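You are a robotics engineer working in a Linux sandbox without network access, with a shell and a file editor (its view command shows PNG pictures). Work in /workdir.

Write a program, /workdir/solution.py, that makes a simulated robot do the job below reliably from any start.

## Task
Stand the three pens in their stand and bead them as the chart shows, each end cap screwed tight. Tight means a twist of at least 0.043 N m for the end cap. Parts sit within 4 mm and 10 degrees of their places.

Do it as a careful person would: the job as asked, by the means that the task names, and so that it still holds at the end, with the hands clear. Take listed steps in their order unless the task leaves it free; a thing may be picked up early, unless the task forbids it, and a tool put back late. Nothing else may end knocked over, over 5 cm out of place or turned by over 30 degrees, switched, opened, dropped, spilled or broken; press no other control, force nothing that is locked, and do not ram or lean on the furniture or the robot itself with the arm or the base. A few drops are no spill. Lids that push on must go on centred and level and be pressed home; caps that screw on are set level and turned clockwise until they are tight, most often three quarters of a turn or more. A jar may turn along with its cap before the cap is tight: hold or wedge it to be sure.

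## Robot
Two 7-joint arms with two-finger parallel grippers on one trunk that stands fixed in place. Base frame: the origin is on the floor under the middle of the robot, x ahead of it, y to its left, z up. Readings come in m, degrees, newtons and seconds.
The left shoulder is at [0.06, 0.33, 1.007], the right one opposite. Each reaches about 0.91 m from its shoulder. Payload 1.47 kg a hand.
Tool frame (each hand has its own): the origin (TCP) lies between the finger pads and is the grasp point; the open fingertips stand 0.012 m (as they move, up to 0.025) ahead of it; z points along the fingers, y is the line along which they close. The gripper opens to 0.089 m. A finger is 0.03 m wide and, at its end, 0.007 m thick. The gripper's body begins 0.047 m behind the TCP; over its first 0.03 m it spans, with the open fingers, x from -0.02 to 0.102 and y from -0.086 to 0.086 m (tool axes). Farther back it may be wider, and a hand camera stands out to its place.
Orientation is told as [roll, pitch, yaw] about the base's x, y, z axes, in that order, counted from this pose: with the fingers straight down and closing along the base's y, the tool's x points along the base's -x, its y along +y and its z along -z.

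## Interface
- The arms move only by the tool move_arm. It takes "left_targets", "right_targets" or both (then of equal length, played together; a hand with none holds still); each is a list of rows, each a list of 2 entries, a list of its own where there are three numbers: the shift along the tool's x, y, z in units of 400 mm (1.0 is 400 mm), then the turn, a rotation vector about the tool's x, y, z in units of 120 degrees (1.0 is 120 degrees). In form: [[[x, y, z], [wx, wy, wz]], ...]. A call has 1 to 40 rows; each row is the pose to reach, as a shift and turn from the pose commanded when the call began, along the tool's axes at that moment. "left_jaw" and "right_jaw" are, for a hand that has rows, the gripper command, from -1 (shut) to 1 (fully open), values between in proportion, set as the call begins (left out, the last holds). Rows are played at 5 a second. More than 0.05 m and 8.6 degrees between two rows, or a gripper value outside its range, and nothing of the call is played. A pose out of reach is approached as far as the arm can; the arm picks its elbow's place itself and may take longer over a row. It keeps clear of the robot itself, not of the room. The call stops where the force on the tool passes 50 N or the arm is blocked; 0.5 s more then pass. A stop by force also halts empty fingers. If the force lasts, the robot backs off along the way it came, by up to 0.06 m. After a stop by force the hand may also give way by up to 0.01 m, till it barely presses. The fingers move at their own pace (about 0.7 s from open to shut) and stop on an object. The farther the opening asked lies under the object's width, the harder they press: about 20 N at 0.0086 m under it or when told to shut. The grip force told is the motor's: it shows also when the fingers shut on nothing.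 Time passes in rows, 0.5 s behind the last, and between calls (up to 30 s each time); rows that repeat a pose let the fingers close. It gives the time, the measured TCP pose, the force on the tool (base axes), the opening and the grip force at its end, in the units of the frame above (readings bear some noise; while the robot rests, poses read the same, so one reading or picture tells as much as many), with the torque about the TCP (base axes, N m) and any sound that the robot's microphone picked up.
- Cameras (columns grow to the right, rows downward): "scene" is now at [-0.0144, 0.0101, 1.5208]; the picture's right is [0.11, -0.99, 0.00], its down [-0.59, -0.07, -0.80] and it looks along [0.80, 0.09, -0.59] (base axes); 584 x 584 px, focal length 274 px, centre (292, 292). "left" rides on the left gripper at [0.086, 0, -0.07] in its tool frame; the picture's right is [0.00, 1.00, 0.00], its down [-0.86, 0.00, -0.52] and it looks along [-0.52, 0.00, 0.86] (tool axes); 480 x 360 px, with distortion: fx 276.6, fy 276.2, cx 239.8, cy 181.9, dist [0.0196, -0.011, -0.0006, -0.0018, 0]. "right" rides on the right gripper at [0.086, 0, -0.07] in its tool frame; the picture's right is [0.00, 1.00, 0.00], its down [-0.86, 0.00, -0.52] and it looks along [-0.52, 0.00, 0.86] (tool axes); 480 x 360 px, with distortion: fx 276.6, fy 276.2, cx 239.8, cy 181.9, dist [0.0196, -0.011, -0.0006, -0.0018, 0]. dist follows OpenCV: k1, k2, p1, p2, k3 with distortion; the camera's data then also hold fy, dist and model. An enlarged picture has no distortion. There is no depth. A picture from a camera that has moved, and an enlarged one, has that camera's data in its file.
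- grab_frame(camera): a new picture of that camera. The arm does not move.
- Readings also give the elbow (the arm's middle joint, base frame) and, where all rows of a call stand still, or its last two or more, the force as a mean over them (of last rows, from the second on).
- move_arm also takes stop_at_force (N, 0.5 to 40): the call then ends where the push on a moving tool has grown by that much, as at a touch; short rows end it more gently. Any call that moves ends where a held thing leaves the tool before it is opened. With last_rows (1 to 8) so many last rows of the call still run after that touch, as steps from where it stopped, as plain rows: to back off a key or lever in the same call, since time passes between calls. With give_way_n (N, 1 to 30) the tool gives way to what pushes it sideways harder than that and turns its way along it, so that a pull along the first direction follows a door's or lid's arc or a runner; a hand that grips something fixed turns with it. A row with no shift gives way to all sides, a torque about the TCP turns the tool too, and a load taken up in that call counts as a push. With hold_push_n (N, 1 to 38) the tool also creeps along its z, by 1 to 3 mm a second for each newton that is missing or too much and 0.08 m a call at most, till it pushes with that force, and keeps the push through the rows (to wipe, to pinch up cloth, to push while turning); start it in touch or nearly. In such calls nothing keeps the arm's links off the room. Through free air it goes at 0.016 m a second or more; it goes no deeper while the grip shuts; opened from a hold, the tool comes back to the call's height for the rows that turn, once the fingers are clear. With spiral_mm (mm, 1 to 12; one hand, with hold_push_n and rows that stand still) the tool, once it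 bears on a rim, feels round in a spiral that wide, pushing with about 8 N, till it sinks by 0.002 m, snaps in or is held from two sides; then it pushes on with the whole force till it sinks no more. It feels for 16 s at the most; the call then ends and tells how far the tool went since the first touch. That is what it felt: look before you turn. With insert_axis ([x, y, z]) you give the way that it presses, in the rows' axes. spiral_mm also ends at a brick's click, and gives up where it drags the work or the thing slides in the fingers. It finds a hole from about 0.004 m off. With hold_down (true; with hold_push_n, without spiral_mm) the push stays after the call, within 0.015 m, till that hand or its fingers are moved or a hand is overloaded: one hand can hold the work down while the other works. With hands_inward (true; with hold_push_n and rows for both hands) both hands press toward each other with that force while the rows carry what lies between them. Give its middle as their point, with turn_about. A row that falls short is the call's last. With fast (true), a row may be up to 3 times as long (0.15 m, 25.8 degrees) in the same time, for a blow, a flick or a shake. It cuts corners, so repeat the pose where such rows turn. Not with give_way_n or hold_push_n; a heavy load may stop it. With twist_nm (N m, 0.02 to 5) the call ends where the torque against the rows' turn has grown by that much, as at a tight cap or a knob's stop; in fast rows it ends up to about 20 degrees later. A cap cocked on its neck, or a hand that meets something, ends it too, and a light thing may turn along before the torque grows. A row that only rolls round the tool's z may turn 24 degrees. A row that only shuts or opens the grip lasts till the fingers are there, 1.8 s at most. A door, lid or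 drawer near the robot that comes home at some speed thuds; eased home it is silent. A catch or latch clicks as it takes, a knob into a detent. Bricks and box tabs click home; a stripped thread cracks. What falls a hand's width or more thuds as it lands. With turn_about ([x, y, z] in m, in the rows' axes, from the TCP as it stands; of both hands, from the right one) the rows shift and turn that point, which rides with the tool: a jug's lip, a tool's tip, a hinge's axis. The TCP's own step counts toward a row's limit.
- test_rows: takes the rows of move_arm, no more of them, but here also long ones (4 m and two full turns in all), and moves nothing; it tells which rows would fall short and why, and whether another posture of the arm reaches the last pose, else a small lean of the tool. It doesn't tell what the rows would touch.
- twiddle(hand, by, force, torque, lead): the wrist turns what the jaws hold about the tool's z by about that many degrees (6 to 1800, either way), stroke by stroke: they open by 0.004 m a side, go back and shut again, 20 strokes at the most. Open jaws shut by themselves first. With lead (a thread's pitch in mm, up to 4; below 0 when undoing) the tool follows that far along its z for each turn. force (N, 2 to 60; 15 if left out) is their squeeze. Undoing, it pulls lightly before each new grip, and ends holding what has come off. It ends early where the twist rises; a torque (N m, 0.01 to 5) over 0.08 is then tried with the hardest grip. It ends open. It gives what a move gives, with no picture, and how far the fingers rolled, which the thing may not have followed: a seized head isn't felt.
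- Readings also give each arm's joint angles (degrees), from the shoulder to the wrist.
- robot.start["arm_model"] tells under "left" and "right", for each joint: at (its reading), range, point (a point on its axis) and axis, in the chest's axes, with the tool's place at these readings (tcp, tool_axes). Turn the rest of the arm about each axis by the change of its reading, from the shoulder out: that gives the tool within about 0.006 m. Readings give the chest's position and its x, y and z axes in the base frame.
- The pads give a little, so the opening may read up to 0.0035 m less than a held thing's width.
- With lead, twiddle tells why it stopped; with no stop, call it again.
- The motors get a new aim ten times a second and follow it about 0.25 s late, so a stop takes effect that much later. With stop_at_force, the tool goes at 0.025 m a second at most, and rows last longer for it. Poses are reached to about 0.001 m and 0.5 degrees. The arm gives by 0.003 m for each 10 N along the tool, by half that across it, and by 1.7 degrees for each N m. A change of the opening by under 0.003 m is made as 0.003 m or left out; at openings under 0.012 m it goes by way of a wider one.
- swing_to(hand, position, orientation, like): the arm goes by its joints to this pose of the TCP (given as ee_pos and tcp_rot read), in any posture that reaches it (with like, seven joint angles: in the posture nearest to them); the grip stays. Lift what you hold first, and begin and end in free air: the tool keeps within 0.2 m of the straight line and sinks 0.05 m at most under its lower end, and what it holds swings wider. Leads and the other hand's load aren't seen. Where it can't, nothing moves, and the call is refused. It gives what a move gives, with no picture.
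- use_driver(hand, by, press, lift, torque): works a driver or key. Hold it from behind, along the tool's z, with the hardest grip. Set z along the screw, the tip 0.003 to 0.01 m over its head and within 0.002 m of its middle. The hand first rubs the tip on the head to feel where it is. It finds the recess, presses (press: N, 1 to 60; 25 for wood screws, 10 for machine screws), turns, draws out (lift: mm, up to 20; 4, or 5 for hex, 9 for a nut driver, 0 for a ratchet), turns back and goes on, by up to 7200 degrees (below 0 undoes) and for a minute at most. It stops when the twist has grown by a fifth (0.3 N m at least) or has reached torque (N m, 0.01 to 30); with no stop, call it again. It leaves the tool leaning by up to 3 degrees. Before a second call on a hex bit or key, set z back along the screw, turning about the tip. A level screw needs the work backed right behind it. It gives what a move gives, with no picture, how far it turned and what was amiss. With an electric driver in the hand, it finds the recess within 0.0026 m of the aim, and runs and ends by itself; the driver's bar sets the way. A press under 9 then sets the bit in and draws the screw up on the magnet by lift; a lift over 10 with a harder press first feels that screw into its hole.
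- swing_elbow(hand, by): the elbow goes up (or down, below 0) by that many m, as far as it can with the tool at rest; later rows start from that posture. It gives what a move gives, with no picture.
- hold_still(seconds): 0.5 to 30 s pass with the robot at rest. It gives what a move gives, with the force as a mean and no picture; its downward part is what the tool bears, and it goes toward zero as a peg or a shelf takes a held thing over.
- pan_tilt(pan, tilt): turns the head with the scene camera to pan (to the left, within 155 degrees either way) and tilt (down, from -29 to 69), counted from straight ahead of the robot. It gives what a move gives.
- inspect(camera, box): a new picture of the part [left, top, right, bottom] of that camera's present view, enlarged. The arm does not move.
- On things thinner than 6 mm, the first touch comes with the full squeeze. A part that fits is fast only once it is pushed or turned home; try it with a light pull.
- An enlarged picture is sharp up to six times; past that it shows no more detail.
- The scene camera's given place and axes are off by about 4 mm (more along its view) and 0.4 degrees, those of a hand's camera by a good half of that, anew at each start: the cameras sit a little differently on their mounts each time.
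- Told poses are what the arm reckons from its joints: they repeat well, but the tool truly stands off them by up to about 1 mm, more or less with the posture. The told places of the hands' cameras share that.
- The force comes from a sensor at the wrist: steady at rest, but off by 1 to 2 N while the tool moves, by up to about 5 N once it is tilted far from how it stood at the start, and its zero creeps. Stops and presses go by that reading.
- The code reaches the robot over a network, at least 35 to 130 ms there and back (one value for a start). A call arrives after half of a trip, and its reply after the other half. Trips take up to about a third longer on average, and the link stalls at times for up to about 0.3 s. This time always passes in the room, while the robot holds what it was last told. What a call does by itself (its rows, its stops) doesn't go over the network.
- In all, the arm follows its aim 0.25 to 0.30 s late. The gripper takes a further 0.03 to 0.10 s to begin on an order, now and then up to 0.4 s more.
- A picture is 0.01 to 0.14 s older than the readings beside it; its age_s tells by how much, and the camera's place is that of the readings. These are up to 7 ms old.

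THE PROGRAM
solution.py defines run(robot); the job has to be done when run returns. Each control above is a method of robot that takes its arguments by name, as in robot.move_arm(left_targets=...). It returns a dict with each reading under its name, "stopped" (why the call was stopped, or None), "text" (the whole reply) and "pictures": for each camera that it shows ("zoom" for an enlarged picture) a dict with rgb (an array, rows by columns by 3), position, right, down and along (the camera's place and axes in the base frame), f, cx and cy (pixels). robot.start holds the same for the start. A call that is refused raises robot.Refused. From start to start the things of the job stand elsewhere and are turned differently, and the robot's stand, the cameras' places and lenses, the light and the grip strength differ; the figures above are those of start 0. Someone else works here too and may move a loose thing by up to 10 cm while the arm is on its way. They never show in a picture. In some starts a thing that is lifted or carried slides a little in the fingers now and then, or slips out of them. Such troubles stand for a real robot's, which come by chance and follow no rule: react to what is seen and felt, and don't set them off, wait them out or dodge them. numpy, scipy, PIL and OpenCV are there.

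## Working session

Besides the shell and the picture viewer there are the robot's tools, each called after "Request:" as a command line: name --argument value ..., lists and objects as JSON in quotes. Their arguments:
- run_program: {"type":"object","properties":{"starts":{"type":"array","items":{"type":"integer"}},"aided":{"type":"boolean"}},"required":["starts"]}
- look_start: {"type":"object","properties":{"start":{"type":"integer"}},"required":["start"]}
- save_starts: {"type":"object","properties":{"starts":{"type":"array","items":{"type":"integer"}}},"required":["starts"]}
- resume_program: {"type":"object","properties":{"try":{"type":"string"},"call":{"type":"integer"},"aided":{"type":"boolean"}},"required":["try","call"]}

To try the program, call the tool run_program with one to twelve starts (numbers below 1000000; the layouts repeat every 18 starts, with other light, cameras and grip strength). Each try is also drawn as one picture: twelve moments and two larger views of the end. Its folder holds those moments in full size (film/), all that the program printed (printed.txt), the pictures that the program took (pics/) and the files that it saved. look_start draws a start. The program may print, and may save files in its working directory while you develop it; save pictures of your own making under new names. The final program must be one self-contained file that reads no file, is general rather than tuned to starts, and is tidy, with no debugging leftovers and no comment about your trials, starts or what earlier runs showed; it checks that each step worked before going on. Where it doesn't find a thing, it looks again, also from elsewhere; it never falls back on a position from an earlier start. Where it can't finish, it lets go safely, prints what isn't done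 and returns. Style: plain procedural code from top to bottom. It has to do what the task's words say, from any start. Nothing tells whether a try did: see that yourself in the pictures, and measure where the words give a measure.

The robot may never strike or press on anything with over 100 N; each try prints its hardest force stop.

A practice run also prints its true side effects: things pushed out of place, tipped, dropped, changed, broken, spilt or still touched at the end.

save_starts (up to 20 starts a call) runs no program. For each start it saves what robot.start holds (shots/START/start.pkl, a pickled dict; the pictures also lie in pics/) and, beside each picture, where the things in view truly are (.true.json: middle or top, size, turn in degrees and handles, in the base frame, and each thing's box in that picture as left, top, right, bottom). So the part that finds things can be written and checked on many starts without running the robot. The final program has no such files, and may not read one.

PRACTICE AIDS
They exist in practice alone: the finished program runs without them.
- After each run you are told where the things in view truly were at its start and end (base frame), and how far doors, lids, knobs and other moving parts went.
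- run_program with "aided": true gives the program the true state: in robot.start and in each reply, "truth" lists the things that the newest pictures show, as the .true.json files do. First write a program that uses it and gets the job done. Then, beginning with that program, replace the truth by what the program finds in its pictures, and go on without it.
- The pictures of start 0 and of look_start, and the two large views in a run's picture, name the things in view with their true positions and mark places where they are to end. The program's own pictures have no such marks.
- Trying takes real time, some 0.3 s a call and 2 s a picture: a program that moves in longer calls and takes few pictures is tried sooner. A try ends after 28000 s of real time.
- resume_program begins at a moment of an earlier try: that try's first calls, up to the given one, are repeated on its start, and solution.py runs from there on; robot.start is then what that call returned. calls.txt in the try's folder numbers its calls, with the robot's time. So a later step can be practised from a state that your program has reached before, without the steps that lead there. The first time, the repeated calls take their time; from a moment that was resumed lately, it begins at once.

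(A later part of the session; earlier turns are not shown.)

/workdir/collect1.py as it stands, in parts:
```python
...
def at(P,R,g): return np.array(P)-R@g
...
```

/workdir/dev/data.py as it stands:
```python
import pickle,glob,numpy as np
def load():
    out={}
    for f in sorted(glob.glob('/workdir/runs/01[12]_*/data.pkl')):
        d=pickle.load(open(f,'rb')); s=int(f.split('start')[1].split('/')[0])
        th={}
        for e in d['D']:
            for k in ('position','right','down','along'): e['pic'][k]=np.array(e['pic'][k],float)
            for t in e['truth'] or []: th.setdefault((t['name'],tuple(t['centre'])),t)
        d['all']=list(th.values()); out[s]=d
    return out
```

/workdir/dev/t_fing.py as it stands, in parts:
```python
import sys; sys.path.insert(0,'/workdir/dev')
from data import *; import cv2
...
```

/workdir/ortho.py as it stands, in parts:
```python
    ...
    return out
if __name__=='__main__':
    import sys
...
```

```bash
cd /workdir && cat > dev/v1.py <<'E'
import cv2
import numpy as np
from scipy.optimize import least_squares

UP = np.array([0.0, 0.0, 1.0])
# radius, height, radius of the end face (m), and hue (degrees; None for no colour)
PARTS = {
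    'pink round': (0.00875, 0.0164, 0.003, 330),
    'teal round': (0.00875, 0.0164, 0.003, 178),
    'purple round': (0.00875, 0.0164, 0.003, 268),
    'white round': (0.00875, 0.0164, 0.003, None),
    'blue barrel': (0.01025, 0.024, 0.004, 220),
    'gold spacer': (0.00665, 0.009, 0.0056, 42),
    'yellow cube': (0.0075, 0.015, 0.0075, 48),
    'white cube': (0.0075, 0.015, 0.0075, None),
    'end cap': (0.0064, 0.014, 0.005, None),
}
PAD_CORNER = np.array([-0.0158, 0.0, 0.0223])

def project(cam, points):
    d = np.asarray(points) - cam['position']
    depth = d @ cam['along']
    return np.stack([cam['cx'] + cam['f'] * (d @ cam['right']) / depth,
                     cam['cy'] + cam['f'] * (d @ cam['down']) / depth], -1)

def sample(image, pixels):
    return cv2.remap(image, np.float32(pixels), None, cv2.INTER_LINEAR, borderMode=cv2.BORDER_REPLICATE)

def grid(centre, half, step):
    """Points of a level square round centre; rows run along x, columns along y."""
    a = np.arange(-round(half / step), round(half / step) + 1) * step
    return centre + np.stack(np.broadcast_arrays(a[:, None], a[None, :], 0.0), -1)

def top_view(cam, points):
    return np.float32(sample(cam['rgb'], project(cam, points)))

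def onto_level(cam, point, z):
    """Where the camera's ray through point meets the height z."""
    d = point - cam['position']
    return cam['position'] + d * (z - cam['position'][2]) / d[2]

def heading(azimuth):
    return np.array([np.cos(np.radians(azimuth)), np.sin(np.radians(azimuth)), 0.0])

def tint(rgb, hue):
    """How strongly colours show the hue, from 0 to 1."""
    hsv = cv2.cvtColor(np.float32(rgb).reshape(-1, 1, 3), cv2.COLOR_RGB2HSV).reshape(np.shape(rgb))
    if hue is None:
        return np.clip((0.4 - hsv[..., 1]) / 0.15, 0, 1)
    off = np.abs((hsv[..., 0] - hue + 180) % 360 - 180)
    return np.clip((26 - off) / 10, 0, 1) * np.clip((hsv[..., 1] - 0.25) / 0.2, 0, 1)

def edges(view, blur=1.2):
    """Edge tensor (rr, rc, cc) of a colour picture; clear edges all count about the same."""
    smooth = cv2.GaussianBlur(np.log(view + 15), (0, 0), blur)
    r, c = np.gradient(smooth, axis=(0, 1))
    tensor = np.stack([(r * r).sum(2), (r * c).sum(2), (c * c).sum(2)], -1)
    strength = np.sqrt(tensor[..., 0] + tensor[..., 2])[..., None]
    return tensor / (strength * (strength + 0.05) + 1e-9)

def outline_match(tensor, outline):
    """For each pixel, how well edges follow a closed outline (in pixels) laid round it."""
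    reach = int(np.abs(outline).max()) + 2
    along = np.roll(outline, -1, 0) - np.roll(outline, 1, 0)
    length = np.linalg.norm(along, axis=1)
    r, c = along[:, 1] / length, -along[:, 0] / length
    cells = tuple(np.round(outline + reach).astype(int).T)
    score = 0
    for k, weight in enumerate((1.5 * r * r - 0.5, 3 * r * c, 1.5 * c * c - 0.5)):
        kernel = np.zeros((2 * reach + 1,) * 2, np.float32)
        np.add.at(kernel, cells, weight * length / length.sum())
        score = score + cv2.filter2D(tensor[..., k], -1, kernel, borderType=cv2.BORDER_CONSTANT)
    return score

def disc_mean(image, radius):
    a = np.arange(-int(radius), int(radius) + 1)
    kernel = np.float32(np.hypot(a[:, None], a) <= radius)
    return cv2.filter2D(np.float32(image), -1, kernel / kernel.sum())

def part_outline(kind, yaw, lying):
    """Outline of a part from above; yaw is that of a cube's faces or of a lying part's axis."""
    radius, height, end, _ = PARTS[kind]
    a = np.radians(np.arange(0, 360, 1.5))
    c, s = np.abs(np.cos(a)) + 1e-9, np.abs(np.sin(a)) + 1e-9
    if 'cube' in kind:
        reach = radius / (c ** 12 + s ** 12) ** (1 / 12)
    elif lying:
        reach = np.minimum(radius / np.sqrt(s * s + (radius ** 2 - end ** 2) * (2 * c / height) ** 2), height / 2 / c)
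    else:
        reach = np.full_like(a, radius)
    return reach[:, None] * np.column_stack([np.cos(a + np.radians(yaw)), np.sin(a + np.radians(yaw))])

def fit_part(cam, kind, near, half):
    radius, height, _, hue = PARTS[kind]
    step = 0.0002
    points = grid(near, half + 0.013, step)
    view = top_view(cam, points)
    tensor = edges(view)
    colour = disc_mean(tint(view, hue), 0.9 * radius / step)
    prior = np.minimum(colour + 0.6, 1) * (np.abs(points - near).max(2) < half)
    shapes = [(yaw, False) for yaw in range(0, 90, 5)] if 'cube' in kind else \
        [(0, False)] + [(yaw, True) for yaw in range(0, 180, 15)]
    best = None
    for yaw, lying in shapes:
        score = outline_match(tensor, part_outline(kind, yaw, lying) / step) * prior
        cell = np.unravel_index(score.argmax(), score.shape)
        if best is None or score[cell] > best['score']:
            best = dict(score=score[cell], centre=points[cell], yaw=yaw, lying=lying, colour=colour[cell])
    inside = np.linalg.norm(points - best['centre'], axis=2) < radius - 0.001
    light = disc_mean(view.max(2), 0.0013 / step)
    cell = np.unravel_index(np.where(inside, light, 255).argmin(), light.shape)
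    best['dark'] = light[cell] / np.median(light[inside])
    bore = (np.linalg.norm(points - points[cell], axis=2) < 0.004) & (view.max(2) < (light[cell] + np.median(light[inside])) / 2) & inside
    best['bore'] = points[bore].mean(0) if bore.any() else points[cell]
    best['rgb']=np.median(view[inside],0)
    return best
E
cat > dev/t_hover.py <<'E'
import sys; sys.path.insert(0,'/workdir/dev')
from data import *; from v1 import *
import collections,time
def corner(cam,p,R,w,side):
    g=cv2.GaussianBlur(np.log(cam['rgb'].astype('f4').mean(2)+10),(0,0),1.0); gx=-side*cv2.Sobel(g,-1,1,0)/8
    c=PAD_CORNER+[0,side*w/2,0]; s=np.linspace(0.004,0.02,30)[:,None]
    pts=project(cam,p+np.vstack([c+s*[1,0,0],c+s*[0,0,-1]])@R.T); c0=project(cam,p+R@c)
    du=np.arange(-45,45,0.5); dv=np.arange(-45,45,0.5); U,V=np.meshgrid(du,dv)
    sc=sum(cv2.remap(gx,(U+u).astype('f4'),(V+v).astype('f4'),1) for u,v in pts)/len(pts)
    k=np.argmax(sc); return c0+[U.flat[k],V.flat[k]]
def calib(d):
    for h in ('left','right'):
        E=[]
        for e in [e for e in d['D'] if e['tag'].startswith('hover') and e['hand']==h][:5]:
            cam=e['pic']; p,R=e['pose']; w=0.05; cs=[corner(cam,p,R,w,sd) for sd in (-1,1)]
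            P=p+(PAD_CORNER+np.array([[0,sd*w/2,0] for sd in (-1,1)]))@R.T
            E.append(least_squares(lambda t:(project(cam,P-R@t/1000)-cs).ravel(),np.zeros(3)).x/1000)
        t=np.median(E,0)
        for e in d['D']:
            if e['hand']==h: e['pic']['position']=e['pic']['position']+e['pose'][1]@t
if __name__=='__main__':
    DD=load()
    for d in DD.values(): calib(d)
    pickle.dump(DD,open('/workdir/dev/cal.pkl','wb'))
    rng=np.random.default_rng(0); rows=[]
    for s,d in DD.items():
        for e in d['D']:
            if e['tag'].startswith('hover'):
                kind=e['tag'][6:].replace(' bead',''); p,R=e['pose']; B=p+R@np.array([-0.015,0,0.025])
                t=min([t for t in e['truth'] if t['name'].startswith(kind)],key=lambda t:np.linalg.norm(t['centre'][:2]-B[:2])); C=np.array(t['centre'])
                near=C+np.r_[rng.uniform(-.006,.006,2),0]; b=fit_part(e['pic'],kind,near,0.012)
                riv={'gold spacer':'yellow cube','yellow cube':'gold spacer','white round':'white cube','white cube':'white round','end cap':'white round'}.get(kind)
                rs=fit_part(e['pic'],riv,near,0.012)['score'] if riv else 0
                f=R[:,2].copy(); f[2]=0; f/=np.linalg.norm(f); l=np.cross(UP,f); er=(b['centre']-C)*1000; bo=(onto_level(e['pic'],b['bore'],C[2]+PARTS[kind][1]/2)-b['centre'])*1000
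                hsv=cv2.cvtColor(np.float32(b['rgb']).reshape(1,1,3),cv2.COLOR_RGB2HSV).ravel()
                rows.append((kind,s,e['hand'],t['tilt'],b['score'],rs,b['colour'],b['dark'],er@f,er@l,np.hypot(*bo[:2]),b['lying'],(b['yaw']-t['yaw']+45)%90-45 if 'cube' in kind else 0,*hsv))
    pickle.dump(rows,open('/workdir/dev/rows.pkl','wb'))
    np.set_printoptions(suppress=True,linewidth=200,precision=2)
    print('score rival colour dark err_f err_l bore lying yawerr H S V')
    for k in PARTS:
        A=np.array([r[4:] for r in rows if r[0]==k and r[3]%180<5],float)
        if len(A): print(k,len(A)); print('   min',A.min(0)); print('   max',A.max(0))
    A=np.array([r[8:10] for r in rows if r[3]%180<5]); print('err mean',A.mean(0),'std',A.std(0))
    for r in rows:
        if r[3]%180>=5: print(r[:4],np.array(r[4:],float))
E
time python3 dev/t_hover.py
```

```text
score rival colour dark err_f err_l bore lying yawerr H S V
pink round 22
   min [  0.64   0.     0.91   0.02  -1.03  -1.08   0.13   0.     0.   327.52   0.54 137.  ]
   max [  0.7    0.     0.96   0.09   1.     0.79   0.44   1.     0.   343.11   0.61 245.  ]
teal round 15
   min [  0.65   0.     0.87   0.01  -1.13  -0.6    0.1    0.     0.   171.94   0.58  93.  ]
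   max [  0.7    0.     0.95   0.07   0.51   0.85   0.38   1.     0.   182.14   0.66 175.  ]
purple round 11
   min [  0.62   0.     0.77   0.02  -1.    -1.73   0.13   0.     0.   265.26   0.51 103.  ]
   max [  0.67   0.     0.94   0.05   0.45   0.51   0.42   1.     0.   282.41   0.58 175.  ]
white round 12
   min [  0.72   0.37   0.93   0.03  -1.16  -1.83   0.02   0.     0.    20.     0.01 136.  ]
   max [  0.77   0.41   1.     0.15   1.3    0.69   0.19   0.     0.   240.     0.23 211.  ]
blue barrel 9
   min [  0.62   0.     0.92   0.    -1.19  -1.61   0.26   0.     0.   222.08   0.59 105.  ]
   max [  0.67   0.     0.96   0.01   0.5    0.92   0.52   0.     0.   226.75   0.69 173.  ]
gold spacer 44
   min [  0.59   0.26   0.25   0.03  -1.32  -1.64   0.03   0.     0.    39.     0.11 134.  ]
   max [  0.77   0.38   0.99   0.32   1.35   1.48   0.95   0.     0.    73.33   0.73 255.  ]
yellow cube 11
   min [  0.7    0.46   0.89   0.03  -0.67  -1.47   0.03   0.     0.    41.72   0.72 149.  ]
   max [  0.75   0.49   0.93   0.09   0.63   1.34   0.32   0.     1.    47.27   0.8  213.  ]
white cube 8
   min [  0.77   0.42   0.93   0.03  -0.84  -0.72   0.07   0.     0.    20.     0.02 172.  ]
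   max [  0.8    0.46   1.     0.09   0.79   0.97   0.31   0.     1.    46.67   0.19 238.  ]
err mean [-0.18  0.03] std [0.55 0.62]
('pink round', 10, 'left', 67) [  0.62   0.     0.96   0.74   0.36   1.6    6.44   0.     0.   332.78   0.55 175.  ]
('gold spacer', 4, 'left', 90) [  0.6    0.37   0.94   0.58   0.55  -0.41   4.21   1.     0.    38.97   0.72 134.  ]
('pink round', 9, 'left', 90) [  0.59   0.     0.96   0.69   0.05   0.69   5.53   1.     0.   338.76   0.59 192.  ]
('pink round', 33, 'left', 137) [  0.61   0.     0.98   0.48  -0.76   0.45   5.21   0.     0.   333.94   0.59 168.  ]
real	0m30.539s
user	0m30.075s
sys	0m0.616s
```

```bash
cd /workdir && cat > dev/v2.py <<'E'
from v1 import *
from scipy.ndimage import median_filter, maximum_filter
MAT_Z=0.75; STAND=np.array([0.21,0.08,0.042]); TOP_Z=MAT_Z+0.042; PITCH=0.065

def mosaic(cams, points):
    """Colours at the points, each from the picture that has it nearest its middle."""
    view = np.zeros(points.shape, np.float32)
    best = np.ones(points.shape[:2])
    for cam in cams:
        off = np.abs(2 * project(cam, points) / cam['rgb'].shape[1::-1] - 1).max(2)
        view[off < best] = top_view(cam, points)[off < best]
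        best = np.minimum(best, off)
    return view

def peaks(score, spacing, floor):
    cells = np.argwhere((score == maximum_filter(score, spacing)) & (score > floor))
    return sorted(map(tuple, cells), key=lambda cell: -score[cell])

def table_points(z):
    return grid(np.array([0.71, 0.0, z]), 0.6, 0.001)[390:821]

def loose_parts(cams):
    points = table_points(MAT_Z + 0.007)
    view = mosaic(cams, points)
    logs = np.log(view + 15)
    apart = np.minimum(*[np.linalg.norm(logs - median_filter(logs, size), axis=2) for size in ((71, 1, 1), (1, 51, 1))])
    blob = disc_mean(np.minimum(apart, 0.6), 7) 
    out=[]
    for cell in peaks(blob, 25, 0.12):
        r,c=cell; 
        if min(r,c)<20 or r>view.shape[0]-20 or c>view.shape[1]-20: continue
        d=np.linalg.norm(points[r-20:r+21,c-20:c+21]-points[cell],axis=2); v=view[r-20:r+21,c-20:c+21]; a=apart[r-20:r+21,c-20:c+21]
        core=(d<0.007); ring=(d>0.017)&(d<0.02)
        out.append(dict(p=points[cell],blob=blob[cell],ring=np.median(a[ring]),area=((a>0.2)&(d<0.017)).sum(),bright=np.percentile(v[core].max(1),50)/np.median(v[ring].max(1)),hi=np.percentile(v[core].min(1),95)/np.median(v[ring].min(1)),
            t=[tint(v[core],h).mean()-tint(v[ring],h).mean()*(h is not None) for h in (330,178,268,220,44,None)]))
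    return out,view,apart
E
cat > dev/t_sur.py <<'E'
import sys; sys.path.insert(0,'/workdir/dev')
from data import *; from v2 import *
DD=pickle.load(open('/workdir/dev/cal.pkl','rb')); ims=[]; rows={}
np.set_printoptions(suppress=True,linewidth=200,precision=2)
for s,d in DD.items():
    cams=[e['pic'] for e in d['D'] if e['tag']=='tile']; out,view,apart=loose_parts(cams)
    T=[t for t in d['all'] if ('bead' in t['name'] or 'cap' in t['name']) and 'board' not in t['name']]
    im=np.hstack([view[::-1,::-1,::-1].astype('u1')]).copy(); ap=cv2.cvtColor(np.clip(apart[::-1,::-1]*400,0,255).astype('u1'),cv2.COLOR_GRAY2BGR)
    for o in out: cv2.circle(ap,(int((0.6-o['p'][1])*1000),int((0.93-o['p'][0])*1000)),14,(0,0,255) if o['ring']<0.1 else (255,0,0),1)
    ims.append(ap)
    for t in T:
        o=min(out,key=lambda o:np.linalg.norm(o['p'][:2]-t['centre'][:2])); e=np.linalg.norm(o['p'][:2]-t['centre'][:2])
        rows.setdefault(t['name'],[]).append([e*1000,o['blob'],o['ring'],o['area'],o['bright'],o['hi'],*o['t']])
    print(s,len(T),len(out),end='; ')
print('\nerr blob ring area bright hi pink teal purple blue gold none')
for k,A in rows.items():
    A=np.array(A); print(k,len(A)); print('  min',A.min(0)); print('  max',A.max(0))
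cv2.imwrite('/workdir/pics/m.png',cv2.resize(np.vstack([np.hstack([ims[1],ims[3]]),np.hstack([ims[10],ims[11]]),np.hstack([ims[2],ims[5]])]),None,fx=0.8,fy=0.8,interpolation=cv2.INTER_AREA))
E
time python3 dev/t_sur.py
```

```text
10 16 47; 4 16 46; 9 15 41; 19 14 45; 20 16 38; 21 16 37; 23 16 44; 24 16 35; 25 16 40; 26 14 47; 29 17 48; 30 16 50; 31 15 42; 32 16 45; 33 15 41; 
err blob ring area bright hi pink teal purple blue gold none
pink round bead 30
  min [  2.24   0.36   0.01 286.     0.56   0.5    0.06   0.     0.     0.    -0.7    0.  ]
  max [ 30.41   0.6    0.05 519.     1.78   1.93   1.     0.     0.     0.     0.16   0.74]
gold spacer bead 75
  min [ 0.    0.18  0.01 80.    0.44  0.44  0.    0.    0.    0.    0.05  0.  ]
  max [ 27.2    0.6    0.04 392.     1.28   1.85   0.     0.     0.     0.     1.     0.48]
white cube bead 15
  min [  2.24   0.38   0.02 219.     0.57   0.87   0.     0.     0.     0.    -0.     0.98]
  max [ 17.     0.57   0.04 495.     1.9    2.2    0.     0.     0.     0.     0.02   1.  ]
teal round bead 15
  min [  1.     0.18   0.01 106.     0.44   0.48   0.    -0.02   0.    -0.01  -0.2    0.04]
  max [ 25.5    0.6    0.05 529.     0.87   1.05   0.     0.93   0.     0.     0.23   0.71]
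yellow cube bead 15
  min [  4.     0.59   0.02 441.     0.65   0.36   0.     0.     0.     0.     0.64   0.  ]
  max [ 19.1    0.6    0.04 582.     1.58   0.84   0.     0.     0.     0.     0.93   0.19]
white round bead 18
  min [  2.     0.42   0.01 252.     0.51   0.85   0.     0.     0.     0.    -0.12   0.63]
  max [ 21.21   0.59   0.05 441.     1.73   2.02   0.     0.     0.     0.     0.15   1.  ]
purple round bead 15
  min [  4.24   0.46   0.02 401.     0.45   0.48   0.     0.     0.19  -0.     0.     0.01]
  max [ 21.21   0.6    0.05 476.     1.12   0.95   0.     0.     0.95   0.     0.02   0.66]
blue barrel bead 15
  min [  3.61   0.49   0.02 388.     0.44   0.5    0.     0.     0.     0.02  -0.     0.  ]
  max [ 21.21   0.6    0.06 587.     1.29   0.7    0.     0.     0.03   0.86   0.01   0.76]
end cap 36
  min [  1.     0.28   0.01 181.     0.56   0.72   0.     0.     0.     0.    -0.01   0.97]
  max [ 19.42   0.56   0.03 372.     1.13   2.51   0.     0.     0.     0.     0.02   1.  ]
real	0m28.405s
user	0m27.998s
sys	0m0.700s
```

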